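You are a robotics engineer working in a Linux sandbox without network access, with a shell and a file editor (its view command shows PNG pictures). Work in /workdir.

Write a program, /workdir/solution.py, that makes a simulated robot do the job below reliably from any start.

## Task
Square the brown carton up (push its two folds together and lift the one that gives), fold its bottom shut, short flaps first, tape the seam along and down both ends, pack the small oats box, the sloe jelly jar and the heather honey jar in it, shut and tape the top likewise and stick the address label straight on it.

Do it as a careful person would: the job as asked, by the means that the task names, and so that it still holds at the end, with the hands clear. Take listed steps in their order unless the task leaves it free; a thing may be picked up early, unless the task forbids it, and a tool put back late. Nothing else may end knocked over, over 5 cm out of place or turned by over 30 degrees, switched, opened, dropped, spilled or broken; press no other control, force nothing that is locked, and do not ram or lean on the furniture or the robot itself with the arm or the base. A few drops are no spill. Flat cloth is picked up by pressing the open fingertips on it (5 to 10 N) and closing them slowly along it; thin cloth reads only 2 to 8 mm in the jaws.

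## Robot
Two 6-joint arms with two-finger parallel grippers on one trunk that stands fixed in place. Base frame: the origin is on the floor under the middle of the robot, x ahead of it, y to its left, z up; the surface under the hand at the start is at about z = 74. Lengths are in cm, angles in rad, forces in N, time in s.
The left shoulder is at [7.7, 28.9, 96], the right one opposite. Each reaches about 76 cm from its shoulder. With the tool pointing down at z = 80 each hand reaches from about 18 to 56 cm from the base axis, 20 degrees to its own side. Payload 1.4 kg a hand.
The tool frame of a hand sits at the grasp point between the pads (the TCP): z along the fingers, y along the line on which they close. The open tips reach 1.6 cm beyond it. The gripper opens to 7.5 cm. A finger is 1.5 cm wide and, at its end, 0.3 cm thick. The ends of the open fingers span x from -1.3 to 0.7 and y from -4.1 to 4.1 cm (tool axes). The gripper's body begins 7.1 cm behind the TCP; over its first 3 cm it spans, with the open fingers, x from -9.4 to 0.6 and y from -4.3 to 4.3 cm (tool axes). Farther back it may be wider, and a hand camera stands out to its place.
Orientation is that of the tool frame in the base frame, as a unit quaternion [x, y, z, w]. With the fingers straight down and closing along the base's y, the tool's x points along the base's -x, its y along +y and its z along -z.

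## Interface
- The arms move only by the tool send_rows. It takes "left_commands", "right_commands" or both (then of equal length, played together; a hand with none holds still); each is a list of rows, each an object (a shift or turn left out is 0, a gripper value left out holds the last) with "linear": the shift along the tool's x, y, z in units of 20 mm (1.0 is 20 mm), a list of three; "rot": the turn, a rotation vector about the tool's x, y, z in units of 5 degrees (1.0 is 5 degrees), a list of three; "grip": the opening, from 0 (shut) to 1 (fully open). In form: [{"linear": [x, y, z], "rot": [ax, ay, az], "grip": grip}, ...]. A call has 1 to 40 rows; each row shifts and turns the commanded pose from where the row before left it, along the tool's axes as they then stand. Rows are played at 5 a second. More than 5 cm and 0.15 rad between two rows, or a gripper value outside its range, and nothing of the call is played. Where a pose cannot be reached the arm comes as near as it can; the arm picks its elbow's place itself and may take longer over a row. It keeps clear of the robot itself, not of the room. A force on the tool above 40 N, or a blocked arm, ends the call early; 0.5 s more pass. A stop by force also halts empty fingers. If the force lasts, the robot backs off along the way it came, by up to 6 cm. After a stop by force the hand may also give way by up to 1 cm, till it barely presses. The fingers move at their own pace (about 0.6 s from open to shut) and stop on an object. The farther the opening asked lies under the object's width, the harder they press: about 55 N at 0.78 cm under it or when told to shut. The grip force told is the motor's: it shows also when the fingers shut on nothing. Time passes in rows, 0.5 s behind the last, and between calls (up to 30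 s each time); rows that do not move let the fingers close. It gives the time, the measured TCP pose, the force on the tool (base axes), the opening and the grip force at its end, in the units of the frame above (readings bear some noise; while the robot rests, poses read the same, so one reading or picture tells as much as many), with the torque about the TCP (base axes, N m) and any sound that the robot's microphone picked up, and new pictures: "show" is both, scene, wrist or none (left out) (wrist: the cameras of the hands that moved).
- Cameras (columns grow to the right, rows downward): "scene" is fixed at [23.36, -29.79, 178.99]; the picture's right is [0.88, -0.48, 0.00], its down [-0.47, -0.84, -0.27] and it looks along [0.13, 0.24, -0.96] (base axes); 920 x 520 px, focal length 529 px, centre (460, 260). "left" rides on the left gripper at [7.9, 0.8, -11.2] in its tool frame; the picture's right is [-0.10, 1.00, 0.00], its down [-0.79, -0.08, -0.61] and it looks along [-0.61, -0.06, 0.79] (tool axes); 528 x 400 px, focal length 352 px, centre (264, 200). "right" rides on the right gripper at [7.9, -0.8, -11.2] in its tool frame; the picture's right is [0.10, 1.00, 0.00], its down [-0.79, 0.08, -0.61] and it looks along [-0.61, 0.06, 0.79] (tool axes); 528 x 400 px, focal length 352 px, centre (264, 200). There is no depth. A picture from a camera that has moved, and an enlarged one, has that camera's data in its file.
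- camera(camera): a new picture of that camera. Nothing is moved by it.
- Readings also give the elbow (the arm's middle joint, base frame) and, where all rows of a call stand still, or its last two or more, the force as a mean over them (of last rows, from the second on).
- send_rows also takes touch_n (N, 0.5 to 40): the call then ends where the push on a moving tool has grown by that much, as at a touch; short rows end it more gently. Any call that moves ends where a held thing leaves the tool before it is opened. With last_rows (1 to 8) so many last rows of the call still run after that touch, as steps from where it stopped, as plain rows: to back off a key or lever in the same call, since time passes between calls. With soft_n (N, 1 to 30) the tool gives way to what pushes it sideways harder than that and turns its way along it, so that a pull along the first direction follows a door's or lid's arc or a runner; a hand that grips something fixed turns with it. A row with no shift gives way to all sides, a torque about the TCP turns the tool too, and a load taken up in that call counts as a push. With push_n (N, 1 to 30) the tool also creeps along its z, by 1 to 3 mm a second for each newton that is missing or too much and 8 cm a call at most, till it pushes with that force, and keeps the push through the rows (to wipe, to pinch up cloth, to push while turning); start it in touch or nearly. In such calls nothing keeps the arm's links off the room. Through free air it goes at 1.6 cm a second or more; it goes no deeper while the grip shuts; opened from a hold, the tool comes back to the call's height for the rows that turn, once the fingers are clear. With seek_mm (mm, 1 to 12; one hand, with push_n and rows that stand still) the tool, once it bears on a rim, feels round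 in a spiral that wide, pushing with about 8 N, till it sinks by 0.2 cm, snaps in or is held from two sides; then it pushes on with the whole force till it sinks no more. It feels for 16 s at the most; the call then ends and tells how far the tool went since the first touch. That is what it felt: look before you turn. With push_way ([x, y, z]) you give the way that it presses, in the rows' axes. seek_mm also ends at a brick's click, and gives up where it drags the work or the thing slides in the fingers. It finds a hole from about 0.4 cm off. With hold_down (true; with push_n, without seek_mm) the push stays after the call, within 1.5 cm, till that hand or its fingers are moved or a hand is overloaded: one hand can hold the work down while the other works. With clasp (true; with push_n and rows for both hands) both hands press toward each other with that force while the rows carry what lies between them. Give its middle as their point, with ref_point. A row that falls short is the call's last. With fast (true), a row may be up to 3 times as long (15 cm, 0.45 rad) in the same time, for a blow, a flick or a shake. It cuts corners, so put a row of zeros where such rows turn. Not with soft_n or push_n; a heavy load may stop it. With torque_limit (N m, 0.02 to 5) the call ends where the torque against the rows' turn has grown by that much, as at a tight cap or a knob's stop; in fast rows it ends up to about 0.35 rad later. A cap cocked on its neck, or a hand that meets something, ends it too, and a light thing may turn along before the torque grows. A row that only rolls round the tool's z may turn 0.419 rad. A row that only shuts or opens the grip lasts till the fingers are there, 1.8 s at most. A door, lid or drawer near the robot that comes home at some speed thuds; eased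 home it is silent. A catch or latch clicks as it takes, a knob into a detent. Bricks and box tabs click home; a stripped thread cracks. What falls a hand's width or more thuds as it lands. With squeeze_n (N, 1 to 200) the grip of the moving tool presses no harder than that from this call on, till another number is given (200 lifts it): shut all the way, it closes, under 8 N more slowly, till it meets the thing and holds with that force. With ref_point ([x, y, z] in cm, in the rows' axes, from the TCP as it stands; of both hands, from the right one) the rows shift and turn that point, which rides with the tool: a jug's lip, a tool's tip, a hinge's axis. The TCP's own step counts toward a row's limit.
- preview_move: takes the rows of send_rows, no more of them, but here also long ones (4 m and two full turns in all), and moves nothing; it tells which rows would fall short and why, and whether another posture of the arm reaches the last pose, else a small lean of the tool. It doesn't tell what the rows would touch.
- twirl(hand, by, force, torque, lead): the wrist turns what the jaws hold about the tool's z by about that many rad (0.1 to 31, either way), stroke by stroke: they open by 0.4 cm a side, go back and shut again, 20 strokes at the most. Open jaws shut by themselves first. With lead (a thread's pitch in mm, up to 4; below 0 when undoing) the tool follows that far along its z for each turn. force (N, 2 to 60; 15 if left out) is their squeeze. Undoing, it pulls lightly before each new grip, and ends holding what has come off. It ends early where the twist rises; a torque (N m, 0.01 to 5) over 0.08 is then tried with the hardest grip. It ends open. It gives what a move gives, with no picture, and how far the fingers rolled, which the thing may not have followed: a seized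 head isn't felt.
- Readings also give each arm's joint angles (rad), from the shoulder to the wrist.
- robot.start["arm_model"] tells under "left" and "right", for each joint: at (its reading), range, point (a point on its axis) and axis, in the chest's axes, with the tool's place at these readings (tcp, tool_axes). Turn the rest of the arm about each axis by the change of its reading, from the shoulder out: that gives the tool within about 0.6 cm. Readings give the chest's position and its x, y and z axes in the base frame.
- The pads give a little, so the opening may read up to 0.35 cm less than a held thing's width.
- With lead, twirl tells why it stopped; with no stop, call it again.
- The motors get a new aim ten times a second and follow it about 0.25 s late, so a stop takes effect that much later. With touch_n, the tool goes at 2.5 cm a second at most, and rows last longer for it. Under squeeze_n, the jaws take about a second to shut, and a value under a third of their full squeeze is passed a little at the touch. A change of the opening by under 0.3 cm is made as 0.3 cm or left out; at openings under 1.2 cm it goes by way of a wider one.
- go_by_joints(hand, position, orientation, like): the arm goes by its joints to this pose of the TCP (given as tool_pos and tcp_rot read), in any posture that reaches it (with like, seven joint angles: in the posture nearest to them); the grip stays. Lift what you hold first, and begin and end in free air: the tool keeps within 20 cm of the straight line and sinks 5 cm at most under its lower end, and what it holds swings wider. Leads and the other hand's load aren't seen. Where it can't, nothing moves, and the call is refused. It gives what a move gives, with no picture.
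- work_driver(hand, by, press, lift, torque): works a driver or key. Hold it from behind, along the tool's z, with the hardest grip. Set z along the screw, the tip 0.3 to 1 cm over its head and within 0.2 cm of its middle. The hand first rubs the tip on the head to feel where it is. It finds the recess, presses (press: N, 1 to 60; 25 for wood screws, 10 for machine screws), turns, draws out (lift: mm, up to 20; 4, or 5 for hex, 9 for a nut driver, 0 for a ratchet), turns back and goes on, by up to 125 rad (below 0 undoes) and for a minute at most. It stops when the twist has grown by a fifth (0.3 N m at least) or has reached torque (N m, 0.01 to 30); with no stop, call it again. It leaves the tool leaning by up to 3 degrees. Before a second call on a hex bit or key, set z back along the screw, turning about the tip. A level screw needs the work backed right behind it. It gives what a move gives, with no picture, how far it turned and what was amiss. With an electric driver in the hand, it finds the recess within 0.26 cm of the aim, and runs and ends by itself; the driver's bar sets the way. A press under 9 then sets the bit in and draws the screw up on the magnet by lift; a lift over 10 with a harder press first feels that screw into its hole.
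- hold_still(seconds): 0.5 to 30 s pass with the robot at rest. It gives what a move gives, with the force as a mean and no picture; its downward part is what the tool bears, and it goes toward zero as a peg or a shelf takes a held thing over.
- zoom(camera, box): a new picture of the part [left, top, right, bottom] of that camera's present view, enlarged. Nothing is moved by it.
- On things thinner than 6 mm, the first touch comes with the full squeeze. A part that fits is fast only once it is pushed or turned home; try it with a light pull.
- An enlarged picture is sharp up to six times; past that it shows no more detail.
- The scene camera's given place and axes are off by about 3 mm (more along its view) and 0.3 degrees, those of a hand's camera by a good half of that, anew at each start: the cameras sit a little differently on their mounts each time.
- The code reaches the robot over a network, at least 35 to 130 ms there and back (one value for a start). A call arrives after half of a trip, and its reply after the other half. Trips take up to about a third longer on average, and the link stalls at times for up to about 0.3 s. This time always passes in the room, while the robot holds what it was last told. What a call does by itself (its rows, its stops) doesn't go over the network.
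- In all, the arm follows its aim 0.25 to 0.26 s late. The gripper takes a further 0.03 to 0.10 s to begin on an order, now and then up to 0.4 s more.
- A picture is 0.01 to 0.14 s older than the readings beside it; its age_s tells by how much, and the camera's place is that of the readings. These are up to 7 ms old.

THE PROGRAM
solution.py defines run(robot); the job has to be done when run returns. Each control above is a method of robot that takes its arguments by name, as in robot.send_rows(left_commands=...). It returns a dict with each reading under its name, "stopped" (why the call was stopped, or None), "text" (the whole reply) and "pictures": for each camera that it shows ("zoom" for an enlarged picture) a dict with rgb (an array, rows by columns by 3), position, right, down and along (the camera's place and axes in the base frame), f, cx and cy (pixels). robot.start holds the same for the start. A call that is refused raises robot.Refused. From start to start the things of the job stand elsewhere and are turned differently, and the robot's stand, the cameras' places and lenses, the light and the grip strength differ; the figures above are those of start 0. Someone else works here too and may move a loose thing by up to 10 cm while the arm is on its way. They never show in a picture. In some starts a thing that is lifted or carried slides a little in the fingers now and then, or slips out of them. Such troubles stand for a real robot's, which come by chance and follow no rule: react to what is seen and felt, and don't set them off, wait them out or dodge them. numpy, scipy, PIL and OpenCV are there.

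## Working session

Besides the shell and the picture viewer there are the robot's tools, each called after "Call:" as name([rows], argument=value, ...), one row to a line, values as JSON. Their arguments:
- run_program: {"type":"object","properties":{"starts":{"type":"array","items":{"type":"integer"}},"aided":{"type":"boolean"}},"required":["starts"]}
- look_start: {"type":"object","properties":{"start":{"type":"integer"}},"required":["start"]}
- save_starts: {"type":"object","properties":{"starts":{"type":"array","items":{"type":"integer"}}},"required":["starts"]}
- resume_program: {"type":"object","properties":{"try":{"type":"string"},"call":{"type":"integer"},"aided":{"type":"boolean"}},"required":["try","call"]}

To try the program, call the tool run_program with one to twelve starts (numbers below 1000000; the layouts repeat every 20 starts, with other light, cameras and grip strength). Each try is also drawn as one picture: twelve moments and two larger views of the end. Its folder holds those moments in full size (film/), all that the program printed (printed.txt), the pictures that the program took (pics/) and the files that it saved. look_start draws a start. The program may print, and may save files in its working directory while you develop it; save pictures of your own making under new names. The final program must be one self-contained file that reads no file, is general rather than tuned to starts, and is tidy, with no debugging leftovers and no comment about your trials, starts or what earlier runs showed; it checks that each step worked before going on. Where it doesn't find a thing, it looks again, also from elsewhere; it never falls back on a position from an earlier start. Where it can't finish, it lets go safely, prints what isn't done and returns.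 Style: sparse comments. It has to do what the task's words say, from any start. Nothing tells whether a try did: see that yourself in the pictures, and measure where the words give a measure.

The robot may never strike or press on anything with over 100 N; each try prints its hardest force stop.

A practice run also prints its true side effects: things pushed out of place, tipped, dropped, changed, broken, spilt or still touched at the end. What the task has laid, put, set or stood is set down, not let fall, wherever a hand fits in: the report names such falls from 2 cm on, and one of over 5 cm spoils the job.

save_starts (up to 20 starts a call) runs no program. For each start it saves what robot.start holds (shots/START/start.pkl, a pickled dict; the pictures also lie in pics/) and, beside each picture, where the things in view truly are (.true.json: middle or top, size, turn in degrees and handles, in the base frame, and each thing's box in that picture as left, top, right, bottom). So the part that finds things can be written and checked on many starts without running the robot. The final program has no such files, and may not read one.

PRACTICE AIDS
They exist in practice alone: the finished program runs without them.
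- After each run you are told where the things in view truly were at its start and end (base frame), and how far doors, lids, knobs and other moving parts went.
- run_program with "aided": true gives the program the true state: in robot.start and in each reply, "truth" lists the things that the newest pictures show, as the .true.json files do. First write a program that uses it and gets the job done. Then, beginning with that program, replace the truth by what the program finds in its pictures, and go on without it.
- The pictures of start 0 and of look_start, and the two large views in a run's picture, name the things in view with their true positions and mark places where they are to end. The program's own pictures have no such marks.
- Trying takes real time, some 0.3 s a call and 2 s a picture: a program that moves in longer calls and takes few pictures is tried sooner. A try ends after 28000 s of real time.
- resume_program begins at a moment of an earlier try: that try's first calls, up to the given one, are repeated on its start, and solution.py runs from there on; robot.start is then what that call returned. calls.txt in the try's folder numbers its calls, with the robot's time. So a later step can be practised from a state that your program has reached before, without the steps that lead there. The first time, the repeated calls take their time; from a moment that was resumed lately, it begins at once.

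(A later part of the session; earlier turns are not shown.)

```bash
cd /workdir/dev; cat s_flaps.py s_carry.py
```

```text
# ---------------------------------------------------------------- folding an end shut

def tool_ways(tilts=(0, 12, 22, 33, 44)):
    for tilt in tilts:
        for lean in np.radians(np.arange(0, 360, 45 if tilt else 360)):
            for roll in np.radians(np.arange(0, 360, 30)):
                yield turn(np.cross(heading(lean), Z), rad(tilt)) @ turn(Z, roll) @ DOWN


WAYS = np.array(list(tool_ways()))
CREASE = {"left": 34, "right": 34, "front": 54, "back": 54}
ACROSS = {"left": "right", "right": "left", "front": "back", "back": "front"}


def touching(p, R, push):
    """Tool pose whose shut fingertips just meet a surface at p, pushing along `push`."""
    k = R.T @ unit(push)
    return tip(p, R, vec(-0.3 + 0.9 * np.clip(3 * k[0], -1, 1), 0.3 * np.clip(3 * k[1], -1, 1), 1.6))


def leaning(carton, hand, tilt):
    """Fingers down, camera toward the robot, and the hand leant to its own side."""
    return axes(-Z + math.tan(rad(tilt)) * SIDE[hand] * carton.a, x=-carton.b)


def on_flap(carton, name, along, r, angle, off=0.0):
    """A place on the flap's outer face and the way to push there."""
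    middle, way, inward, _ = carton.wall(name)
    f = rad(angle)
    push = inward * math.cos(f) - carton.u * math.sin(f)
    return middle + HINGE[name] * carton.u + along * way + r * (carton.u * math.cos(f) + inward * math.sin(f)) - (BOARD + off) * push, push


def flap_step(carton, name, along, angle, r, off=0.0):
    return (*on_flap(carton, name, along, r, angle, off), carton.but(**{name: rad(angle)}), name + " flap")


def wall_step(carton, name, along, off):
    return (*on_flap(carton, name, along, -1.0, 0, off), carton, name)


def pinching(carton, name, along, tilt, roll, deep=3.4):
    middle, way, inward, _ = carton.wall(name)
    p = middle + (HINGE[name] + FLAP - deep) * carton.u + along * way - BOARD / 2 * inward
    return tip(p, axes(-carton.u + math.tan(rad(tilt)) * way, x=roll * way))


def shearing_hands(now, spot, blocks):
    upright = standing(now.o, azimuth(now.a), STILTS, now.angle)
    states = [upright.but(blend(upright.T, spot.T, s), a) for s, a in ((0, now.angle), (0.5, rad(65)), (1, rad(90)), (1, rad(120)), (1, rad(148)))]
    rooms, holds = [], {}
    for h, name, places in (("left", "front", (-8.8, -7.5, -6)), ("right", "right", (0, -2, 2))):
        variants = []
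        for tilt, roll, along in itertools.product((12, 24, 36, 44), (1, -1), places):
            way = [pinching(c, name, along, tilt, roll) for c in states]
            cramped = max(0, 1.0 + 0.1 - margin(h, way[0], upright.blocks(name + " flap", name), 4.5))
            if holds:
                cramped += max(0, 2 - apart(balls("left", holds["left"][-1]), balls(h, way[-1])))
            variants.append((abs(tilt - 24) / 60 + abs(along - places[0]) / 10 + cramped, way))
        room, (cost, holds[h]) = pick(h, variants, blocks)
        rooms.append(room - cost)
    return rooms + [min(apart(balls("left", A), balls("right", B)) for A, B in zip(*holds.values()))], holds


PLOUGH = (22, 5.6, 0, 5), (42, 5.8, 0, 7.5), (58, 5.7, 0.15, 8.5), (75, 5.0, 0.55, 10.5), (91, 4.3, 1, 15)
HOOK = (30, 30, BOARD, 4.6, 0), (52, 50, BOARD, 4.6, 2), (63, 38, 1.9, 4.8, 9), (73, 16, 3.0, 5.0, 11), (83, -3, 3.7, 5.1, 12), (91, -3, 4.5, 5.2, 19)


def astride(carton, name, along, tilt, roll, angle, lean, opening, r):
    """Tool pose with the outer fingertip on a flap and the inner one beyond its edge."""
    _, way, inward, _ = carton.wall(name)
    up, across = (carton.u * math.cos(rad(a)) + inward * math.sin(rad(a)) for a in (lean, lean + 90))
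    return tip(on_flap(carton, name, along, r, angle)[0] + opening / 2 * across, axes(math.tan(rad(tilt)) * way - up, x=roll * way))


def back_hand(carton, blocks, deep):
    variants, flap = [], carton.blocks("back", "right flap")
    for tilt, roll, along, lean in itertools.product((-33, -22, -10, 0, 12), (1, -1), (5.7,) if deep else (3, 5), (0,) if deep else (0, 10, 20)):
        steps = (deg(carton.flaps['back']), lean, BOARD, 4.6), (0, 0, 4.0, -0.2) if deep else (lean, lean, BOARD, 4.6), *(step[:4] for step in HOOK)
        way = [astride(carton, "back", along + 2 * (roll > 0 and not deep), tilt, roll, *step) for step in steps]
        cramped = deep * max(0, -clearance(balls("right", way[1], 4.0)[2 * len(FINGER):], flap))
        variants.append((abs(tilt + 22) / 60 + lean / 25 + along / 20 + 2 * cramped, way[1:], way))
    return pick("right", variants, blocks, opening=3.0)


def front_hand(carton, blocks, other):
    sweep = [block(*carton.but(back=rad(a)).panels()["back flap"]) for a in (25, 45, 65)]
    variants = []
    for along, tilt, (first, last), roll in itertools.product((-3, -5, -7), (33, 42), ((0, 35), (8, 35), (0, 45), (0, 25)), (0, -20)):
        at = lambda s: turn(carton.a, rad(first + s * (last - first))) @ leaning(carton, "left", tilt) @ turn(Z, -s * rad(roll))
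        way = [touching(p, at(s), push) for a, r, s, _ in PLOUGH for p, push in [on_flap(carton, "front", along, r, a)]]
        start = touching(on_flap(carton, "front", along, 5.8, deg(carton.flaps["front"]), 3.2)[0], at(0), carton.b)
        cramped = max(0, 0.8 - clearance(balls("left", way[-1]), sweep))
        variants.append((cramped + abs(along) / 15 + tilt / 60 + first / 15 + last / 100, [start] + way))
    return pick("left", variants, blocks, other=other)


def flaring_hand(carton, hand, name, along, most, blocks, other):
    """A fingertip bends the flap outward from within."""
    _, way, inward, _ = carton.wall(name)
    variants = []
    for tilt, lean, roll in itertools.product((0, 15, -15, 30, -30, 42, -42), (0, 10, -10, 22), (1, -1)):
        R = axes(math.tan(rad(tilt)) * way - math.tan(rad(lean)) * inward - Z, x=roll * way)
        steps = []
        for angle, r, off in ((0, 5.6, 2.5), (most / 3, 5.6, 0), (2 * most / 3, 5.4, 0), (most, 5.2, 0)):
            p, push = on_flap(carton, name, along, r, angle, -BOARD - off)
            steps.append((touching(p, R, -push), -push * (0 if off else (0.45 - angle / 110) * CREASE[name] / r)))
        variants.append((abs(tilt) / 60 + abs(lean) / 40, [T for T, _ in steps] + [backed(steps[0][0], 0, 3)], steps))
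    return pick(hand, variants, blocks + carton.blocks(name + " flap", name), other=other)


class Folder(Opener):
    def flare(self):
        """Bends the short flaps outward, to make room for the hand."""
        ways = {h: flaring_hand(self.carton, h, h, -2.5, -55, self.around(), None)[1][2] for h in SIDE}
        self.approach(**{h: ease(h, backed(way[0][0], 0, 4)) for h, way in ways.items()}, grips=SHUT)
        self.move(**{h: [pushing(h, T, force) for T, force in way] for h, way in ways.items()}, speed=8)
        self.move(**{h: [way[1][0], ease(h, backed(way[0][0], 0, 4))] for h, way in ways.items()}, speed=10)

    def spread(self):
        """Bends the long flaps outward, or the short ones would catch on them. The left hand has the front one."""
        carton, held = self.carton, self.at("left")
        room, (_, _, way) = flaring_hand(carton, "right", "back", 5, -25, self.around(), self.cloud("left"))
        hinge = carton.wall("front")[0] + HINGE["front"] * carton.u
        bent = lambda angle: ease("left", pose(hinge, turn(carton.a, rad(angle))) @ pose(-hinge) @ held)
        self.travel(right=ease("right", backed(way[0][0], 0, 4)), grips={"right": 0})
        self.move(right=[pushing("right", T, force) for T, force in way], speed=8,
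                  left=[pushing("left", bent(7 * k), -force * [1, 1, 0] - 2 * Z) for k, (_, force) in enumerate(way)])
        self.move(right=[way[1][0], ease("right", backed(way[0][0], 0, 4))], left=bent(7), speed=10)

    def finger_way(self, hand, steps, wanted, other=None):
        """The hand's best orientation for fingertip steps (place, push, carton, panel pushed)."""
        fixed = self.around()
        raked = lambda c, name: name.endswith("flap") and c.flaps[name[:-5]] < rad(40)
        scenes = [(fixed + c.blocks(name), [] if raked(c, name) else [block(*c.panels()[name])]) for _, _, c, name in steps]
        best = -99.0, None, None
        for price, R in sorted(((3.5 * gap(pose(R=R), pose(R=wanted))[1], R) for R in turn(Z, azimuth(steps[0][2].a)) @ WAYS), key=lambda w: w[0]):
            room = 1.8
            for (p, push, _, _), (blocks, worked) in zip(steps[::-1], scenes[::-1]):
                if room - price <= best[0]:
                    break
                room = min(room, margin(hand, touching(p, R, push), blocks, worked=worked, other=other))
            if room - price > best[0]:
                best = room - price, room, R
        print('   finger', hand, round(best[1], 1))  #D
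        return best[2]

    def shear(self, spot):
        """Both hands work the creases past square, so that the carton stays square."""
        room, holds = shearing_hands(self.carton, spot, self.around())
        print('   shear', np.round(room, 1))  #D
        self.approach(**{h: ease(h, backed(way[0], 4.5)) for h, way in holds.items()}, grips={"left": 4.5, "right": 4.5})
        self.move(**{h: way[0] for h, way in holds.items()}, speed=8)
        self.move(**{h: way[0] for h, way in holds.items()}, rest=2, grips=SHUT, squeeze_n=25)
        up = lambda T: backed(T, 0, 0.8)
        self.move(**{h: [up(T) for T in way] for h, way in holds.items()}, speed=10)
        self.move(**{h: [up(way[3]), up(way[2]), way[2]] for h, way in holds.items()}, speed=10)
        self.carton = spot

    def pinch(self, hand, name, along):
        carton, other = self.carton, self.cloud(OTHER[hand])
        variants = [(abs(tilt - 25 * SIDE[hand]) / 60 + abs(d) / 6, [pinching(carton, name, along + d, tilt, roll)])
                    for tilt in (-44, -33, -22, -10, 10, 22, 33, 44) for roll in (1, -1) for d in (0, -2, 2)]
        room, (_, (T,)) = pick(hand, variants, self.around() + carton.blocks(name, name + " flap"), opening=4.5, other=other)
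        print('   pinch', round(room,1))  #D
        self.approach(**{hand: ease(hand, backed(T, 4.5))}, grips={hand: 4.5})
        self.go(hand, T, speed=8)
        self.jaws(hand, 0, squeeze_n=25)

    def rake(self, most):
        """Fingertips fold short flaps in to these angles, past level so that they stay down. An idle hand holds the carton.
        They push beside the front flap, or the carton would shear."""
        carton, ways = self.carton, {}
        holder = next((h for h in SIDE if h not in most), None)
        held = holder and self.at(holder)
        for hand, last in most.items():
            inward = carton.wall(hand)[2]
            arc = [(42, 6.4, -5.7), (62, 6.0, -5.5), (80, 5.5, -5.2), (100, 5.1, -5), (min(last, 128), 4.9, -5), (last, 4.9, -5)]
            steps = [flap_step(carton, hand, arc[0][2], 0, 4.8, 3.0)] + [flap_step(carton, hand, along, a, r) for a, r, along in arc]
            R = self.finger_way(hand, steps, leaning(carton, hand, 0 if holder else 8), self.cloud(holder) if holder else None)
            if hand == 'left' and holder: R = axes(carton.T[:3,:3] @ vec(0.14, 0.14, -0.98), x=-carton.b)
            start, *way = [touching(p, turn(np.cross(Z, inward), rad(max(0, deg(c.flaps[hand]) - 135) / 3)) @ R, push) for p, push, c, _ in steps]
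            start = pose(inward) @ start
            while clearance(balls(hand, start)[:-LINKS], [block(*carton.panels()[hand + " flap"])]) < 1.5:
                start = pose(-0.5 * inward) @ start
            ways[hand] = start, [(T, on_flap(carton, hand, 0, r, max(30, a - 12))[1], CREASE[hand] * min(1.25, 0.6 + a / 200) / r)
                                 for T, (a, r, _) in zip(way, arc)]
        self.travel(**{h: ease(h, way[0]) for h, way in ways.items()}, grips=dict.fromkeys(ways, 0))
        more, brace, drift = dict.fromkeys(ways, 0.0), np.zeros(3), np.zeros(3)
        for k in range(6):
            step = {h: way[1][k] for h, way in ways.items()}
            for _ in range(3):
                force = {h: (need + more[h]) * push for h, (_, push, need) in step.items()}
                aims = {h: pushing(h, pose(drift) @ step[h][0], force[h]) for h in step}
                if holder:
                    aims[holder] = pushing(holder, held, brace - sum(force.values()) * [1, 1, 0] - 2 * Z)
                self.move(**aims, speed=10)
                if holder:
                    drift = carton.a * ((apply(self.at(holder), TIP) - apply(held, TIP)) @ carton.a)
                lag = {h: (apply(T, TIP) + drift - apply(self.at(h), TIP)) @ push for h, (T, push, _) in step.items()}
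                if k == 5: print('   lag', {h: round(v, 1) for h, v in lag.items()})  #D
                more, brace = {h: np.clip(more[h] + 1.5 * lag[h], 0, 4) for h in step}, 0.6 * brace - drift
                if max(lag.values()) < 0.8:
                    break
        back = {h: [pose(drift) @ T for T, _, _ in way[1][4:0:-1]] for h, way in ways.items()}
        self.move(**{h: way + [backed(way[-1], 0, 4)] for h, way in back.items()}, **{holder: held} if holder else {}, speed=15)
        self.carton = carton.but(**{h: rad(min(88, 0.6 * (last - 11))) for h, last in most.items()})

    def fold_long(self):
        """The right hand stands astride the back flap and keeps the short flap under it down;
        the left ploughs the front flap down with its sloped side and keeps it there."""
        carton, fixed = self.carton, self.around()
        deep = carton.flaps["right"] < rad(84)
        room, (_, _, back) = back_hand(carton, fixed, deep)
        print('   back', round(room, 1))  #D
        room, (_, front) = front_hand(carton, fixed, np.vstack([balls("right", T, 4 if deep else 3) for T in back[1:]]))
        print('   front', round(room, 1))  #D
        self.travel(left=ease("left", pose(-3 * carton.a - carton.b) @ front[0]), grips={"left": 0})
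        self.travel(right=ease("right", backed(back[0], 4.5)), grips={"right": 4.5})
        self.go("right", back[0], speed=8)
        down = -(9 if deep else 2) * Z
        if deep:
            self.go("right", [blend(back[0], back[1], 0.4), pushing("right", back[1], down)], grip=4.0, speed=6)
        else:
            self.go("right", back[1], grip=0, rest=3, squeeze_n=25)
        self.go("left", ease("left", front[0]), speed=10)
        for T, (a, r, _, force) in zip(front[1:], PLOUGH):
            force = force * on_flap(carton, "front", 0, r, max(45, a - 5))[1]
            self.move(left=pushing("left", T, force), right=pushing("right", back[1], down - force * [1, 1, 0]), speed=8)
        if deep:
            self.go("right", back[0], speed=8)
            self.jaws("right", 0, squeeze_n=25)
        for T, (a, lean, opening, r, force) in zip(back[2:], HOOK):
            force = force * on_flap(carton, "back", 0, r, a - 5)[1]
            self.move(left=pushing("left", front[-1], -15 * Z - 0.3 * force * [1, 1, 0]), right=pushing("right", T, force), grips={"right": opening if opening > 1 else 0}, speed=8)
        self.carton = carton.but(**dict.fromkeys(HINGE, math.pi / 2))

    def hold_shut(self, along, force=19):
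        """The left hand's open fingers press both long flaps down."""
        carton = self.carton
        variants = [(abs(tilt - 30) / 40, [astride(carton, "front", along, tilt, -1, 90, 0, 5.0, 5.0)]) for tilt in (20, 30, 40)]
        room, (_, (shut,)) = pick("left", variants, self.around(), opening=5.0, other=self.cloud("right"))
        print('   hold', round(room, 1))  #D
        self.travel(left=backed(shut, 0, 3), grips={"left": 5.0})
        self.go("left", [backed(shut, 0, 0.5), pushing("left", shut, -force * Z)], speed=8)

    def lift_off(self, hand):
        self.go(hand, [pushing(hand, self.at(hand), -3 * Z), ease(hand, backed(self.at(hand), 0, 4))], speed=10)


# ---------------------------------------------------------------- carrying things

GOODS = {"oats": vec(9, 5, 3.6), "sloe": vec(5.2, 5.2, 6.2), "honey": vec(5.2, 5.2, 6.2)}
ROLLER, WHEEL, WEIGHT = vec(22.9, -3.35, 2.9), 1.25, vec(11, 1, 2.9)
GRIP = pose((4.5, 0, 2.0), axes(vec(math.sin(rad(18)), 0, -math.cos(rad(18))), x=X))
GUN = vec((-4.5, 0, 2.9, 1.7), (-1.5, 0, 2.9, 1.7), (12.8, 2.6, 2.9, 3.0),
          *[(12.8 + 3.3 * math.cos(a), 2.6 + 3.3 * math.sin(a), w, 2.1) for a in np.radians(np.arange(0, 360, 45)) for w in (1.7, 4.1)],
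          *[(u, v, w, 1.3) for u, v in ((23.2, -3.35), (20.5, -1.5), (18, -2.5)) for w in (1.2, 4.6)])
OATS, POT = vec(*[(x, y, 1.8, 2.0) for x in (-2.9, 0, 2.9) for y in (-0.8, 0.8)]), vec((0, 0, 2.2, 2.7), (0, 0, 4.0, 2.7))
# The balls that a thing fills, its width in the jaws, the squeeze, its weight and where that acts.
LOADS = {"oats": (OATS, 5.0, 15, 1.5, 1.8 * Z), "sloe": (POT, 4.9, 25, 1.5, 3 * Z), "honey": (POT, 4.9, 25, 1.5, 3 * Z), "gun": (GUN, 2.4, 200, 5.0, WEIGHT)}


def holding(name, tilt, roll=0):
    """The tool's pose in the frame of one of the goods."""
    return tip((0, 0, GOODS[name][2] - 2.3), turn(X, rad(roll)) @ turn(Y, rad(tilt)) @ DOWN, vec(-0.5, 0, 1.4))


def turns_of(name):
    return [pose(R=turn(Z, rad(k))) for k in {"oats": (0, 180), "gun": (0,)}.get(name, range(0, 360, 15))]


class Carrier(Folder):
    def grasp(self, hand, name, x, holds, blocks):
        """Of (cost, hold) pairs, the best for the thing at x: its room, its turn about the thing and the hold."""
        variants = []
        for (cost, hold), spin in itertools.product(holds, turns_of(name)):
            T = on_table(x) @ spin @ hold
            variants.append((cost + abs(solve(hand, T)[0][5]) / 4, [T, backed(T, 3.5, 1.5)], spin, hold))
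        room, (_, _, spin, hold) = pick(hand, variants, blocks, opening=OPENING if name in GOODS else 6.0)
        return room, spin, hold

    def bear(self, hand, name, hold):
        cloud, _, _, weight, centre = LOADS[name]
        self.held[hand] = name, hold
        self.load[hand], self.weight[hand] = np.column_stack([apply(inv(hold), cloud[:, :3]), cloud[:, 3]]), [(weight * Z, apply(inv(hold), centre))]

    def unload(self, hand):
        self.held[hand], self.load[hand], self.weight[hand] = None, (), ()

    def take(self, hand, name, holds, true_hold=None):
        """Picks a thing up. A `true_hold` is what the shutting jaws turn it to."""
        _, width, squeeze, _, _ = LOADS[name]
        for _ in range(4):
            before = self.places[name]
            room, spin, hold = self.grasp(hand, name, before, holds, self.around(name) + self.carton.blocks())
            print('   take', name, round(room, 1))  #D
            self.travel(**{hand: ease(hand, backed(on_table(before) @ spin @ hold, 4, 3))}, grips={hand: OPENING})
            self.find(name, hand)
            x = self.places[name]
            x[2] = before[2] + (wrap(x[2] - before[2], math.pi if name == "oats" else 2 * math.pi) if len(turns_of(name)) < 3 else 0)
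            if math.dist(x[:2], before[:2]) < 2 and abs(x[2] - before[2]) < 0.2:
                break
        else:
            raise Amiss(f"the {name} does not lie still")
        T = on_table(x) @ spin @ hold
        self.go(hand, ease(hand, backed(T, 3.5, 1.5)), speed=10)
        self.settle(hand, ease(hand, backed(T, 3.5, 1.5)), tries=1)
        self.go(hand, pose(T[:3, 3] - backed(T, 3.2, 1.3)[:3, 3]) @ self.aim[hand], speed=8)
        self.settle(hand, T)
        self.jaws(hand, 0, squeeze_n=squeeze)
        show(self, 'gripped', (hand,))  #D
        if abs(self.width(hand) - width) > 0.8:
            raise Amiss(f"the {name} is not in the jaws")
        self.taken = self.at(hand)
        self.bear(hand, name, hold if true_hold is None else true_hold)
        del self.things[name], self.places[name]
        self.go(hand, [self.bearing(hand, T), self.bearing(hand, ease(hand, backed(T, 0, 5)))], speed=8)

    def check_hold(self, hand):
        """Sees how the thing sits in the jaws now."""
        name, hold = self.held[hand]
        layer, parts = LOOKS[name][:2]
        view, tool = self.view(hand), self.at(hand)
        slid = lambda x: pose(x[:3], Rotation.from_rotvec(x[3:]).as_matrix()) @ inv(hold)
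        x, doubt, share = fit([view], lambda x: [(tool @ slid(x) @ frame, size) for frame, size in parts], np.zeros(6),
                              (1, 0.2, 1, 0.02, 0.15 if name == "gun" else 0.08, 0.02), layer, (2, 1.2, 0.7, 0.4))
        print('   in hand', name, x[:3], np.degrees(x[3:]).round(1), round(share, 2))  #D
        if share > 0.3:
            self.bear(hand, name, inv(slid(x)))
        return self.held[hand][1]

    def put(self, hand, x):
        """Sets what the hand holds down on the table."""
        name, hold = self.held[hand]
        self.travel(**{hand: ease(hand, backed(on_table(x) @ hold, 0, 7))})
        T = ease(hand, on_table(x) @ self.check_hold(hand))
        self.go(hand, self.bearing(hand, backed(T, 0, 1.5)), speed=7)
        self.settle(hand, backed(T, 0, 1.5), tries=1)
        self.shift(hand, -1.8 * Z, speed=4)
        self.go(hand, backed(T, 0, -0.3), speed=4)
        self.jaws(hand, min(OPENING, self.width(hand) + 3))
        self.unload(hand)
        self.note(name, vec(*x))
        self.go(hand, ease(hand, backed(T, 4, 3)), speed=10)
        self.find(name, hand)
```

```bash
cd /workdir/dev; cat s_tape.py s_pack.py s_label.py; cat ptools.py pt2.py res.py; ls /workdir /workdir/tries 2>/dev/null | tail -20
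```

```text
# ---------------------------------------------------------------- taping

def gun_at(p, way, slope):
    """The gun with its roller at p; its handle leans by `slope` the way that it goes."""
    u, v = -Z * math.cos(rad(slope)) - way * math.sin(rad(slope)), Z * math.sin(rad(slope)) - way * math.cos(rad(slope))
    return tip(p, np.column_stack([u, v, np.cross(u, v)]), ROLLER)


class Taper(Carrier):
    def wielding(self, gun, force=0 * Z):
        hold = self.held["right"][1]
        roller = apply(inv(hold), ROLLER)
        return self.bearing("right", ease("right", gun @ hold, roller), (force, roller))

    def take_gun(self):
        """Where the wrist can't turn as far as the handle lies, the jaws turn the gun the rest of the way."""
        about = lambda k: pose(GRIP[:3, 3], turn(Z, rad(k)) @ GRIP[:3, :3])
        self.take("right", "gun", [(abs(k) / 12, about(k)) for k in range(0, 29, 4)], GRIP)
        self.cradle = self.taken @ inv(GRIP)

    def put_gun(self):
        self.put("right", (*self.cradle[:2, 3], azimuth(self.cradle[:3, 0])))

    def roll(self, *steps):
        """Takes the roller through (along, up, slope, force along, force up) steps."""
        c = self.carton
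        self.go("right", [self.wielding(gun_at(c.o + a * c.a + u * c.u + self.aside * c.b, -c.a, slope), fa * c.a + fu * c.u) for a, u, slope, fa, fu in steps], speed=4)
        roller = apply(inv(c.T) @ self.at("right") @ inv(self.held["right"][1]), ROLLER)
        self.aside = np.clip(self.aside - 0.6 * roller[1], -1.5, 1.5)
        self.report_gun(roller)  #D
        return roller

    def stroke(self):
        """Tapes up the right end and along the seam, while the left hand holds the carton till the tape does."""
        c, top, end = self.carton, HINGE["front"] + BOARD + WHEEL, LONG + BOARD + WHEEL
        low, self.aside = top - WHEEL - 5.8, 0.0
        self.travel(right=ease("right", gun_at(c.o + (end + 6) * c.a + low * c.u, -c.a, -8) @ self.held["right"][1]))
        self.check_hold("right")
        self.carton = self.glance(loose=1.0, bend=0.02) or c
        self.roll((end + 2, low, -8, 0, 0))
        self.roll((end, low, -8, -5, 0), (end, top - 1.5, -8, -5, 0.5))
        self.roll((end, top + 0.35, -8, -1.5, 0.5), (end - 1.3, top + 0.35, -6, -1, -0.5), (10, top, -3, -1, -5), (4, top, 5, -1, -6))
        self.lift_off("left")
        self.park("left")
        self.roll((-8, top, 5, -0.3, -6))
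        self.roll((-8, top + 4, 3, 0, 0), (-8, top + 12, 0, 0, 0))

    def taped(self):
        """Whether tape lies down the right end and along the top."""
        c, top = self.carton, HINGE["front"] + BOARD
        views, found = self.views_of(c.o + 5 * c.a, 36), []
        for normal, places in ((c.a, [(LONG + BOARD, top - d) for d in (1, 2, 3)]), (c.u, [(a, top) for a in range(-5, 10, 2)])):
            for a, u in places:
                points = c.o + a * c.a + u * c.u + np.outer((-1.2, 1.2, -5, 5), c.b)
                steps = []
                for view in views:
                    uv, facing = project(view.pic, points), unit(view.eye - points[0]) @ normal
                    if facing > 0.25 and view.clear(uv, (points - view.eye) @ view.pic["along"]).all():
                        steps.append(view.read("warm", uv) @ (0.5, 0.5, -0.5, -0.5))
                found.append(max(steps, default=np.nan))
        print('   tape', np.round(found, 1))  #D
        return np.sum(np.less(found[:3], 0.12)) < 2 and np.sum(np.less(found[3:], 0.12)) < 2


# ---------------------------------------------------------------- turning the carton

def spinning_hands(carton, spot, by, blocks):
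    """Two fingertips that turn the carton from opposite walls as they take it to the spot."""
    states = [carton.but(pose(carton.o + s * (vec(*spot[:2], carton.o[2]) - carton.o), turn(Z, s * by) @ carton.T[:3, :3])) for s in np.linspace(0, 1, 7)]
    plans = []
    for walls in itertools.permutations(HINGE, 2):
        if ACROSS[walls[0]] != walls[1]:
            continue
        rooms, ways = [], {}
        for hand, name in zip(SIDE, walls):
            variants = []
            for roll, tilt, lean in itertools.product((1, -1), (0.2, 0.45, 0.7), (0, 0.45, -0.45)):
                way = []
                for c in states:
                    middle, _, inward, half = c.wall(name)
                    along = np.cross(inward, Z)
                    p = middle + math.copysign(half - 2, by) * along + 2.8 * Z - BOARD * inward
                    way.append((touching(p, axes(tilt * inward + lean * along - Z, x=roll * along), inward), inward))
                cramped = max(0, 1.2 - margin(hand, way[0][0], worked=carton.blocks()))
                variants.append((tilt + abs(lean) + cramped, [T for T, _ in way[::2]], way))
            room, (cost, _, ways[hand]) = pick(hand, variants, blocks)
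            rooms.append(room - cost)
        rooms += [apart(balls("left", A), balls("right", B)) - 3.5 for (A, _), (B, _) in zip(*ways.values())]
        plans.append((min(rooms), ways, states[-1]))
    return max(plans, key=lambda plan: plan[0])


def tumbled(carton, spot, s):
    """The carton part of the way through a quarter turn that takes its top away from the robot."""
    c = carton.but(pose(carton.o + s * (vec(*spot[:2], carton.o[2]) - carton.o), turn(carton.a, -s * math.pi / 2) @ carton.T[:3, :3]))
    return c.but(pose((TABLE + BOARD / 2 - c.cloud()[:, 2].min()) * Z) @ c.T)


def clasping_hands(carton, spot, blocks):
    """Fingertips on the end walls, at places from which the carton hangs a quarter turn on."""
    parts = np.linspace(0, 1, 7)
    states, rooms, ways = [tumbled(carton, spot, s) for s in parts], [], {}
    pivot = vec(0, -5.2, -1.6)
    for hand in SIDE:
        inward, variants = SIDE[hand] * carton.a, []
        for slope, middle, roll in itertools.product((25, 35, 45), range(-30, 16, 15), (0, 45, 135, 180, -45, -135)):
            way = []
            for c, s in zip(states, parts):
                down = turn(carton.a, rad(middle - 50 * (s - 0.5))) @ -Z
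                R = axes(math.cos(rad(slope)) * inward + math.sin(rad(slope)) * down, x=np.cross(inward, down)) @ turn(Z, rad(roll))
                way.append(touching(apply(c.T, pivot) - (LONG + BOARD) * inward, R, inward))
            cramped = max(0, 1.6 - min(margin(hand, way[k], worked=states[k].blocks()) for k in (0, 6)))
            variants.append((slope / 60 + abs(middle) / 100 + abs(math.sin(rad(roll))) + cramped, way[::2], way))
        room, (cost, _, ways[hand]) = pick(hand, variants, blocks)
        rooms.append(room - cost)
    return min(rooms), ways, states[-1]


class Turner(Taper):
    def tumble(self, spot):
        room, ways, after = clasping_hands(self.carton, spot, self.around())
        print('   tumble', round(room, 1))  #D
        inward = {h: SIDE[h] * self.carton.a for h in SIDE}
        off = lambda h, T, up=0: ease(h, pose(up * Z - 2.5 * inward[h]) @ T)
        hold = lambda h, T, up, lift=0.7: pushing(h, ease(h, backed(T, 0, up)), 11 * inward[h] + lift * Z)
        self.approach(**{h: off(h, way[0], 2) for h, way in ways.items()}, grips=SHUT)
        self.move(**{h: [off(h, way[0]), way[0], hold(h, way[0], 0, 0)] for h, way in ways.items()}, speed=7)
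        self.move(**{h: [hold(h, T, 1.0) for T in way] for h, way in ways.items()}, speed=8, spin=0.4)
        self.move(**{h: [hold(h, way[-1], -1.2, 0), backed(way[-1], 0, -0.5), off(h, way[-1]), off(h, way[-1], 3)] for h, way in ways.items()}, speed=7)
        self.carton = after
        self.park()

    def spin(self, spot, by):
        room, ways, after = spinning_hands(self.carton, spot, by, self.around())
        print('   spin', round(deg(by)), round(room, 1))  #D
        self.approach(**{h: ease(h, pose(4 * Z - 2 * way[0][1]) @ way[0][0]) for h, way in ways.items()}, grips=SHUT)
        self.move(**{h: [pose(-2 * way[0][1]) @ way[0][0]] + [pushing(h, T, 0.8 * inward) for T, inward in way] for h, way in ways.items()}, speed=8)
        self.move(**{h: [ease(h, pose(up * Z - 2.5 * way[-1][1]) @ way[-1][0]) for up in (0, 5)] for h, way in ways.items()}, speed=10)
        self.look(after, loose=3.0, bend=0.02)


# ---------------------------------------------------------------- packing

BERTHS = {"oats": (2.0, 4.0), "sloe": (5.8, -2.5), "honey": (-0.3, -2.5)}
FLOOR = -4.5


def stowing(carton, name, blocks):
    """For each hold that gets the thing to its berth: its cost, and the berth with the lean that keeps the hand off the flaps."""
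    (a, b), found = BERTHS[name], []
    for tilt in (0, -8, -16, -24, -32):
        variants, hold = [], holding(name, tilt)
        for more in (0, 3, -3):
            lean = rad(3.6 * b + more)
            berth = carton.T @ pose((a, b, FLOOR + GOODS[name][1] / 2 * abs(math.sin(lean))), turn(X, lean))
            variants.append((abs(more) / 20, [berth @ pose(d * Z) @ hold for d in (0, 3, 6)], berth))
        room, (cost, _, berth) = pick("left", variants, blocks + carton.blocks(), opening=6.0)
        found.append((abs(tilt) / 60 + cost + 2 - room, hold, berth))
    return [f for f in found if f[0] < min(f[0] for f in found) + 0.7]


class Packer(Turner):
    def in_way(self, name, x, swept, carton):
        """By how much a thing at x lacks room: from the carton's way, or for the hand that is to pack it."""
        lack = 1.5 - clearance(swept, [block(*part) for part in lay(x, LOOKS[name][3])])
        if lack > 0:
            return lack
        holds = [(cost, hold) for cost, hold, _ in self.holds[name]]
        return 1.0 - self.grasp("left", name, x, holds, self.around(name) + carton.blocks())[0]

    def make_room(self, flat):
        """Sets goods aside that are in the way of the work, or where they could not be packed from."""
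        carton = standing(self.dock, FACING, UPRIGHT).but(left=-0.5, right=-0.5)
        self.holds = {name: stowing(carton, name, self.fixed()) for name in GOODS}
        swept = [flat.but(blend(self.carton.T, flat.T, s)).cloud() for s in (0.3, 0.65, 1)] if flat is not self.carton else []
        swept += [balls("left", T)[:-LINKS] for T in opening_hands(flat, self.fixed())[0][1][1]]
        swept += [vec((*p, TABLE + 4, 15)) for p in (self.bench, self.dock, (self.bench + flat.wall("front")[0][:2]) / 2)]
        swept = np.vstack(swept)
        for name in sorted(GOODS, key=lambda name: -self.places[name][1]):
            x = self.places[name]
            if self.in_way(name, x, swept, carton) <= 0:
                continue
            holds = [(abs(tilt) / 40 + abs(roll) / 10, holding(name, tilt, roll)) for tilt in (0, -16, 16, -32, 30, -45) for roll in (0, 8, -8, 15, -15)]
            places = [vec(*p) for p in itertools.product(np.arange(max(22, self.edge + 5), 62, 2.5), np.arange(5, self.end - 4, 2.5))]
            room, spin, hold = self.grasp("left", name, x, holds, self.around(name) + self.carton.blocks())
            for p in sorted(places, key=lambda p: math.dist(p, x[:2]) + math.dist(p, (34, 24))):
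                if clearance(vec((*p, TABLE + 3, 7.0)), self.around(name) + self.carton.blocks()) < 0:
                    continue
                turns = [vec(*p, k) for k in np.radians(np.arange(-180, 180, 20))]
                room, (_, _, goal) = pick("left", [(abs(solve("left", on_table(t) @ hold)[0][5]), [on_table(t) @ hold], t) for t in turns], self.around(name), opening=OPENING)
                if room > 1 and self.in_way(name, goal, swept, carton) <= 0:
                    print('   move', name, x, goal)  #D
                    self.take("left", name, [(0, hold)])
                    self.put("left", goal)
                    break
            else: print('   ! no place for', name)  #D

    def stow(self, name):
        options = stowing(self.carton, name, self.around(name))
        self.take("left", name, [(cost, hold) for cost, hold, _ in options])
        carton, (cost, hold, berth) = self.carton, next(o for o in options if o[1] is self.held["left"][1])
        way = lambda berth, hold: [ease("left", berth @ pose(d * Z) @ hold, inv(hold)[:3, 3]) for d in (18.5, 14, 10, 6, 3, 0)]
        self.travel(left=way(berth, hold)[0])
        hold = self.check_hold("left")
        self.look(hands=["right"], loose=1.0)
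        print('   stow', name, round(cost, 1))  #D
        way = way(self.carton.T @ inv(carton.T) @ berth, hold)
        self.go("left", [self.bearing("left", W) for W in way[:-1]], speed=8)
        self.settle("left", way[-2])
        self.go("left", backed(way[-1] @ inv(way[-2]) @ self.aim["left"], 0, -0.7), speed=5)
        short = self.at("left")[2, 3] - way[-1][2, 3]
        print('   short of the floor', round(short, 2))  #D
        self.jaws("left", self.width("left") + 1.3)
        self.unload("left")
        self.go("left", way[-2:0:-1], speed=10)
        if short > 1.5:
            raise Failed(f"the {name} did not go down into the carton")


# ---------------------------------------------------------------- the label

LABEL, NIP, DROOP = vec(11.4, 7.6, 0.02), 1.5, rad(42)


def nipping(p, way):
    return tip(p, axes(way * math.cos(rad(30)) - Z * math.sin(rad(30)), x=np.cross(way, Z)))


class Labeller(Packer):
    def take_label(self):
        def grasp(x):
            way = heading(x[2])
            return nipping(apply(on_table(x), (NIP - LABEL[0] / 2, 0, 7.5)), way), way
        for _ in range(4):
            before = self.places["label"]
            T, way = grasp(before)
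            near = pose(Z - 4 * way) @ T
            self.travel(left=ease("left", backed(near, 0, 3)), grips={"left": 5.0})
            self.go("left", near, speed=8)
            self.settle("left", near, tries=1)
            self.find("label", "left")
            if np.abs((self.places["label"] - before) * (1, 1, 10)).max() < 2:
                break
            self.rise(5, ["left"])
        T, way = grasp(self.places["label"])
        self.go("left", pose(-2.5 * way) @ T, grip=3.0, speed=5)
        self.settle("left", pose(-2.5 * way) @ T)
        self.shift("left", 2.5 * way, speed=4)
        self.jaws("left", 0, squeeze_n=20)
        show(self, 'nipped', ('left',))  #D
        T = self.at("left")
        self.go("left", [ease("left", pose(up * Z - back * way) @ T) for back, up in ((1, 1.5), (3, 3), (6, 5), (10, 8))], speed=4)

    def label_in_hand(self, way):
        """How far the label reaches beyond the fingertips, how far it lies aside and how it is turned; None if it isn't there."""
        view, p = self.view("left"), apply(self.at("left"), TIP)
        shape = lambda x: [(pose(p + x[3] * Z, turn(Z, azimuth(way)) @ turn(Y, x[4]) @ turn(Z, x[2])) @ pose((x[0] - LABEL[0] / 2, x[1], 0)), LABEL)]
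        x, doubt, share = fit([view], shape, (LABEL[0] - NIP, 0, 0, 0, DROOP), (0.7, 1, 0.15, 0.3, 0.2), "white", (2, 1.2, 0.7, 0.4))
        print('   label in hand', x, round(share, 2), doubt)  #D
        return x[:3] if share > 0.25 else None

    def lay_label(self):
        """The far end goes down first; a right fingertip holds it while the left hand draws off."""
        c, top = self.carton, HINGE["front"] + BOARD
        at = lambda a, up, b=0.0: c.o + a * c.a + (b - 3.6) * c.b + (top + up) * Z
        reach, aside, skew = LABEL[0] - NIP, 0.0, 0.0

        def arc(angle):
            way = turn(Z, -skew) @ c.a
            return ease("left", nipping(at(LABEL[0] / 2 - reach * math.cos(rad(angle)), reach * math.sin(rad(angle)) + 0.4, -aside), way))
        self.travel(left=ease("left", backed(arc(45), 0, 4)))
        self.settle("left", ease("left", backed(arc(45), 0, 4)), tries=1)
        seen = self.label_in_hand(level(self.at("left")[:3, 2])[0])
        if seen is None:
            raise Amiss("the label is not in the fingers")
        reach, aside, skew = seen
        c = self.look(hands=["right"], loose=1.0, bend=0.01)
        for angle in (52, 42, 32, 20, 10, 0):
            self.go("left", arc(angle) @ inv(self.at("left")) @ self.aim["left"], speed=4)
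        R = leaning(c, "right", 25)
        dab = lambda a, b, up, force=0: pushing("right", touching(at(a, up, b), R, -Z), -force * Z)
        self.travel(right=dab(3.5, 0, 4), grips={"right": 0})
        self.go("right", [dab(3.5, 0, 0.5), dab(3.5, 0, 0, 6), dab(3.5, 0, 1.5), dab(0.5, 0, 1.5), dab(0.5, 0, 0, 6)], speed=5)
        self.go("left", backed(self.aim["left"], 0, 0.5), grip=1.3, rest=3)
        self.go("left", [pose(up * Z - back * c.a) @ self.aim["left"] for back, up in ((4, 0), (9, 4))], speed=4)
        self.park("left")
        way = [dab(0.5, 0, 1.5)]
        for a, b in ((-2, 0), (-4.6, -2.4), (-4.6, 2.4), (0, 2.4), (0, -2.4), (4.6, -2.4), (4.6, 2.4)):
            way += [dab(a, b, 1.8), dab(a, b, 0, 6), dab(a, b, 1.8)]
        self.go("right", way + [dab(4.6, 2.4, 5)], speed=7)
        self.park("right")

    def label_on_top(self):
        """The label's place on the carton's top and its turn from the seam, or None."""
        c = self.look(bend=0.01)
        shape = lambda x: [(c.T @ pose((x[0], x[1], HINGE["front"] + BOARD), turn(Z, x[2])), LABEL)]
        x, _, share = fit(self.views, shape, (0, -3.6, 0), (3, 3, 0.3), "white")
        print('   label on top', x, round(share, 2))  #D
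        return x if share > 0.35 else None
exec(open('/workdir/dev/tools.py').read())
for _f in ('body','job','see'): exec(open(f'/workdir/dev/{_f}.py').read())
import pickle, time, io, contextlib
_d=open('/workdir/dev/dbg.py').read(); QUIET=False
exec(_d[_d.index('def carton_true'):_d.index('def spy')]); exec(_d[_d.index('def true_carton'):_d.index('def why')].replace("rig.picture('scene')","pass").replace('; true_things(rig)',''))
def logged(run):
    d=glob.glob('/workdir/runs/%03d_*'%run)[0]; L=pickle.load(open(d+'/log.pkl','rb'))
    fs=sorted(glob.glob(d+'/pics/*.png'),key=lambda f:int(os.path.basename(f).split('_')[0]))[-len(L):]
    return list(zip(fs,L))
class _T: pass
def truly(l,guess=None):
    r=_T(); r._truth=l['truth']
    with contextlib.redirect_stdout(io.StringIO()): return true_carton(r,guess or standing((35,-10),rad(-80),12))
def arms(l,grow=1.3,own=None):
    return np.vstack([balls(h,l[h],l['last'][h+'_width'])[:-LINKS-3 if h==own else None]+vec(0,0,0,0.3 if h==own else grow) for h in SIDE])
def draw(view,shape,x,layer='brown',k=1):
    im=cv2.resize(view.pic['rgb'],None,fx=k,fy=k,interpolation=cv2.INTER_CUBIC)
    box,local,uv,n,sc=view.outline(*shape(x)); off,fall=view.steps(layer,uv,n,sc,0.5)
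    for p,o,f in zip(uv,off,fall): cv2.circle(im,(int(p[0]*k),int(p[1]*k)),2,(0,255,0) if f>0.3 and abs(o)<0.25 else (255,0,255),-1)
    return im
def grid(ims,cols,w):
    h=int(w*ims[0].shape[0]/ims[0].shape[1]); ims=[cv2.resize(i,(w,h),interpolation=cv2.INTER_AREA) for i in ims]
    while len(ims)%cols: ims.append(0*ims[0])
    save(np.vstack([np.hstack(ims[i:i+cols]) for i in range(0,len(ims),cols)]))
def remote(view,c,span=44,n=400):
    u,v=project(view.pic,c); k=view.pic['f']/((c-view.eye)@view.pic['along'])*span/2
    return lambda im,z=1: cv2.warpAffine(im,np.array([[n/2/k/z,0,n/2-u*n/2/k],[0,n/2/k/z,n/2-v*n/2/k]]),(n,n),flags=cv2.INTER_AREA)
exec(open('/workdir/dev/ptools.py').read()); exec(open('/workdir/dev/lay.py').read().split("if __name__")[0].split('\n',1)[1])
def truths(T):
    o={}
    for k,n in (('label','address label'),('sloe','sloe jelly jar'),('honey','heather honey jar'),('oats','small oats box'),('flat','brown carton')):
        if n in T: o[k]=vec(*T[n]['centre'][:2],rad(T[n]['yaw']+(90 if k=='label' else 0)))
    if 'red tape gun' in T: g=T['red tape gun']; o['gun']=vec(*g['handles'][0][:2],rad(g['yaw']))
    if 'carton leaflet' in T: g=T['carton leaflet']; a=rad(g['yaw']+90); o['leaflet']=vec(*(vec(*g['centre'])-9.65*heading(a))[:2],a)
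    return o
import sys,glob,pickle,base64
run=glob.glob('/workdir/runs/%s*'%(sys.argv[1] if '_' in sys.argv[1] else '%03d_'%int(sys.argv[1])))[0]
b=open(f'{run}/ck_{sys.argv[2]}.pkl','rb').read()
open('/workdir/dev/resume.py','w').write(f"import base64\nRESUME = pickle.loads(base64.b64decode({base64.b64encode(b)!r}))\n")
print(run.split('/')[-1], 'call', pickle.loads(b)['n'])
/workdir:
__pycache__
dev
pics
runs
shots
solution.py
start0
```

```bash
cd /workdir/runs/090*; pwd; ls; ls pics | wc -l; cut -c1-230 log.txt | head -80; cat /workdir/dev/tools.py
```

```text
/workdir/runs/090_start27
calls.txt
ck_0.pkl
ck_1.pkl
ck_2.pkl
film
film.png
log.pkl
log.txt
pics
printed.txt
solution.py
154
-- ck 0 call 0 real 0
== look_round () t0
   calibrated 0.6900245 [ 0.3 -0.  -0.  -1.1  0.1  0.1] [-0.24 -0.26 -0.18] [ 0.1  0.2  0.3 -3.4  1.2  1.2] [-0.2   0.61  0.15]
-- ck 1 call 23 real 42
== prepare () t34
   look#19 slr [0.79] d0.10 o[ 35.7 -23.7  74.6] yaw-110 th2 err[-0.3 -0.1] 0 th0 flaps nan 0 0 -0 / 0 0 -0 0
   sites [ 38. -13.] [ 33. -10.] 18.5 45.0
   flat spot -0.2 [ 30.  -12.5] -72 False
   move sloe [27.8  14.81  0.  ] [31.   20.   -0.35]
   take sloe 2.0
   found sloe k0 0.68 true[28.2 15.1 77.1] yaw-118.0 tilt0 err[-0.1  0.3] -0
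   [53.5] gripped | l [27.6 15.9 79. ] e[-0.  -0.1  0.1] r0.5 F[ 0 -1  0] w5.12
   in hand sloe [-0.28  0.01 -0.11] [ 0.   0.2 -0. ] 0.73
   found sloe k0 0.64 true[31.4 19.8 77.1] yaw-108.0 tilt0 err[-0.3  0.3] -0
-- ck 2 call 45 real 80
== open_up () t64
   look#26 sr [0.76] d0.12 o[ 35.7 -23.7  74.6] yaw-110 th2 err[-0.3 -0.1] 0 th0 flaps nan 0 0 -0 / 0 0 -0 0
   flat spot -0.2 [ 30.  -12.5] -72 False
   look#29 slr [0.78] d0.18 o[ 35.7 -23.8  74.6] yaw-110 th2 err[-0.3 -0.2] 0 th-0 flaps 0 0 0 -0 / -1 3 -0 0
   ! stop 79.3 out of reach ["left hand out of reach, approached as far as the arm can: row 10 (row 10: the arm would meet the robot's body; short by 0.6 cm and 0.052 rad)"]
   ! stop 80.1 out of reach ["left hand out of reach, approached as far as the arm can: row 1 (row 1: the arm would meet the robot's body; short by 1.4 cm and 0.105 rad)"]
   ! stop 88.9 out of reach ["right hand out of reach, approached as far as the arm can: row 35 (row 35: the arm would meet the robot's body; short by 0.6 cm and 0.035 rad)"]
   ! stop 89.8 out of reach ["right hand out of reach, approached as far as the arm can: row 1 (row 1: the arm would meet the robot's body; short by 2.0 cm and 0.105 rad)"]
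   AMISS a way was out of reach
   ! stop 92.0 out of reach ['left hand out of reach, approached as far as the arm can: row 3 (row 3: joint 4 at its end (1 is at the shoulder); short by 0.6 cm and 0.017 rad)']
   ! stop 93.7 out of reach ["right hand out of reach, approached as far as the arm can: row 3 (row 3: the arm would meet the robot's body; short by 0.6 cm and 0.035 rad)"]
   ! stop 94.5 out of reach ["right hand out of reach, approached as far as the arm can: row 1 (row 1: the arm would meet the robot's body; short by 1.3 cm and 0.087 rad)"]
   ! stop 98.3 out of reach ["right hand out of reach, approached as far as the arm can: row 3 (row 3: the arm would meet the robot's body; short by 1.2 cm and 0.07 rad)"]
   ! stop 99.1 out of reach ["right hand out of reach, approached as far as the arm can: row 1 (row 1: the arm would meet the robot's body; short by 1.4 cm and 0.087 rad)"]
   ! stop 102.9 out of reach ["right hand out of reach, approached as far as the arm can: row 3 (row 3: the arm would meet the robot's body; short by 0.8 cm and 0.052 rad)"]
   ! stop 103.7 out of reach ["right hand out of reach, approached as far as the arm can: row 1 (row 1: the arm would meet the robot's body; short by 1.0 cm and 0.052 rad)"]
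== open_up () t104
   look#32 slr [0.56] d0.08 o[ 32.9 -19.2  74.6] yaw-71 th2 err[-0.1  0. ] 1 th-1 flaps 0 0 0 -0 / 0 0 -0 0
   flat spot 1.3 [ 30.53 -12.08] -72 True
   flat spot 1.3 [ 30.53 -12.08] -72 True
   look#35 slr [0.69] d0.11 o[ 32.9 -19.2  74.6] yaw-71 th2 err[-0.5  0.2] 0 th0 flaps 0 0 0 -0 / 0 0 -0 0
   table at 73.8396611935329 74.35877531330274
   open 0.65 [-1.81  2.37  1.07] 37.3 7.0
   look#38 slr [0.36 0.51 0.49 0.34] d0.09 o[ 32.9 -19.6  74.6] yaw-80 th2 err[-0.4 -0.1] 0 th-2 flaps 0 0 0 nan / -0 0 0 0
== open_up () t136
   look#41 slr [0.5] d0.09 o[ 32.8 -19.6  74.6] yaw-80 th2 err[-0.4 -0.1] 0 th-2 flaps 0 0 0 nan / -0 0 0 0
   flat spot 0.5 [ 30.  -12.5] -72 False
   look#44 slr [0.66] d0.12 o[ 32.8 -19.6  74.6] yaw-80 th2 err[-0.3 -0.4] 0 th-1 flaps 0 0 0 nan / 0 1 -0 0
   ! stop 146.4 out of reach ["left hand out of reach, approached as far as the arm can: row 3 (row 3: the arm would meet the robot's body; short by 0.3 cm and 0.035 rad)"]
   ! stop 147.2 out of reach ["left hand out of reach, approached as far as the arm can: row 1 (row 1: the arm would meet the robot's body; short by 1.4 cm and 0.052 rad)"]
   ! stop 155.1 out of reach ["right hand out of reach, approached as far as the arm can: row 31 (row 31: the arm would meet the robot's body; short by 1.7 cm and 0.087 rad)"]
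   ! stop 156.0 out of reach ["right hand out of reach, approached as far as the arm can: row 1 (row 1: the arm would meet the robot's body; short by 1.6 cm and 0.087 rad)"]
   AMISS a way was out of reach
   ! stop 159.7 out of reach ["right hand out of reach, approached as far as the arm can: row 2 (row 2: the arm would meet the robot's body; short by 0.9 cm and 0.035 rad)"]
   ! stop 160.5 out of reach ["right hand out of reach, approached as far as the arm can: row 1 (row 1: the arm would meet the robot's body; short by 1.8 cm and 0.087 rad)"]
   ! stop 161.3 out of reach ["right hand out of reach, approached as far as the arm can: row 1 (row 1: the arm would meet the robot's body; short by 1.4 cm and 0.035 rad)"]
   ! stop 164.2 out of reach ["right hand out of reach, approached as far as the arm can: row 3 (row 3: the arm would meet the robot's body; short by 1.7 cm and 0.087 rad)"]
   ! stop 165.0 out of reach ["right hand out of reach, approached as far as the arm can: row 1 (row 1: the arm would meet the robot's body; short by 1.4 cm and 0.07 rad)"]
   ! stop 166.3 out of reach ["right hand out of reach, approached as far as the arm can: row 1 (row 1: the arm would meet the robot's body; short by 0.3 cm and 0.017 rad)"]
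   ! stop 169.2 out of reach ["right hand out of reach, approached as far as the arm can: row 3 (row 3: the arm would meet the robot's body; short by 0.7 cm and 0.035 rad)"]
   ! stop 170.0 out of reach ["right hand out of reach, approached as far as the arm can: row 1 (row 1: the arm would meet the robot's body; short by 1.1 cm and 0.07 rad)"]
== open_up () t170
   look#47 slr [0.58] d0.12 o[ 32.  -16.9  74.6] yaw-81 th2 err[-0.1 -0. ] 1 th-1 flaps 0 0 0 0 / -0 0 -0 0
   flat spot 0.5 [ 30. -10.] -72 False
   look#50 slr [0.59] d0.13 o[ 32.  -16.9  74.6] yaw-81 th2 err[-0.3 -0.3] 0 th-1 flaps 0 0 0 0 / -0 0 -0 0
   look#53 slr [0.54] d0.09 o[ 32.  -16.9  74.6] yaw-81 th2 err[-0.4 -0.2] 0 th-2 flaps 0 0 0 0 / 0 0 -0 0
   flat spot 0.5 [ 30. -10.] -72 False
   look#56 slr [0.58] d0.13 o[ 32.  -16.9  74.6] yaw-81 th2 err[-0.3 -0.3] 0 th-1 flaps 0 0 0 0 / 0 1 -0 0
   look#59 slr [0.53] d0.09 o[ 32.  -16.9  74.6] yaw-81 th2 err[-0.4 -0.2] 0 th-2 flaps 0 0 0 0 / -0 0 -0 0
   look#62 slr [0.64] d0.18 o[ 32.  -16.9  74.6] yaw-81 th2 err[-0.4  0. ] 0 th-1 flaps 0 0 0 0 / -0 2 -0 0
   table at 73.72305239194368 74.34936063642004
   open 0.65 [-1.16  2.02  1.24] 36.2 8.5
   look#65 slr [0.35 0.38 0.38 0.36] d0.13 o[ 32.3 -19.4  74.6] yaw-86 th2 err[-0.8 -0.3] 2 th-2 flaps 0 0 0 nan / 0 0 0 0
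   look#68 slr [0.35 0.38 0.37 0.36] d0.13 o[ 32.3 -19.4  74.6] yaw-86 th2 err[-0.8 -0.2] 2 th-2 flaps 0 0 0 nan / 0 0 0 0
   wide search 0.3696615 0.1505089872826518
   look#74 slr [0.38] d0.14 o[ 32.3 -19.4  74.6] yaw-86 th2 err[-1.8 -0.2] 3 th-2 flaps 0 0 0 nan / 0 -0 0 0
FAILED it did not work
import json, glob, os, sys
exec(open('/workdir/dev/kin.py').read()+open('/workdir/dev/rig.py').read())
from PIL import Image
np.set_printoptions(precision=2, suppress=True, linewidth=160)
def load(f):
    p=json.load(open(f[:-4]+'.json')); p={k:(np.array(v) if isinstance(v,list) else v) for k,v in p.items()}
    p['rgb']=np.array(Image.open(f).convert('RGB')); return p
def latest():
    return sorted(glob.glob('/workdir/runs/*'),key=lambda s:int(os.path.basename(s).split('_')[0]))[-1]
def ortho(p,T,ur,vr,k=20,grid=2):
    us=np.arange(ur[0],ur[1],1/k); vs=np.arange(vr[1],vr[0],-1/k)
    U,V=np.meshgrid(us,vs)
    uv=project(p,apply(T,np.stack([U,V,0*U],-1))).astype(np.float32)-0.5
    im=cv2.remap(p['rgb'],uv[...,0],uv[...,1],cv2.INTER_CUBIC)
    if grid:
        o=im.copy()
        for u in np.arange(math.ceil(ur[0]/grid)*grid,ur[1],grid):
            x=int(round((u-ur[0])*k)); cv2.line(o,(x,0),(x,o.shape[0]),(0,255,0),1); cv2.putText(im,f'{u:g}',(x+2,12),0,0.4,(255,255,0));cv2.putText(o,f'{u:g}',(x+2,12),0,0.4,(255,255,0))
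        for v in np.arange(math.ceil(vr[0]/grid)*grid,vr[1],grid):
            y=int(round((vr[1]-v)*k)); cv2.line(o,(0,y),(o.shape[1],y),(0,255,0),1); cv2.putText(im,f'{v:g}',(2,y-2),0,0.4,(255,255,0));cv2.putText(o,f'{v:g}',(2,y-2),0,0.4,(255,255,0))
        im=cv2.addWeighted(im,0.7,o,0.3,0)
    return im
def save(im,name='z'):
    Image.fromarray(im).save(f'/workdir/pics/{name}.jpg',quality=90)
```

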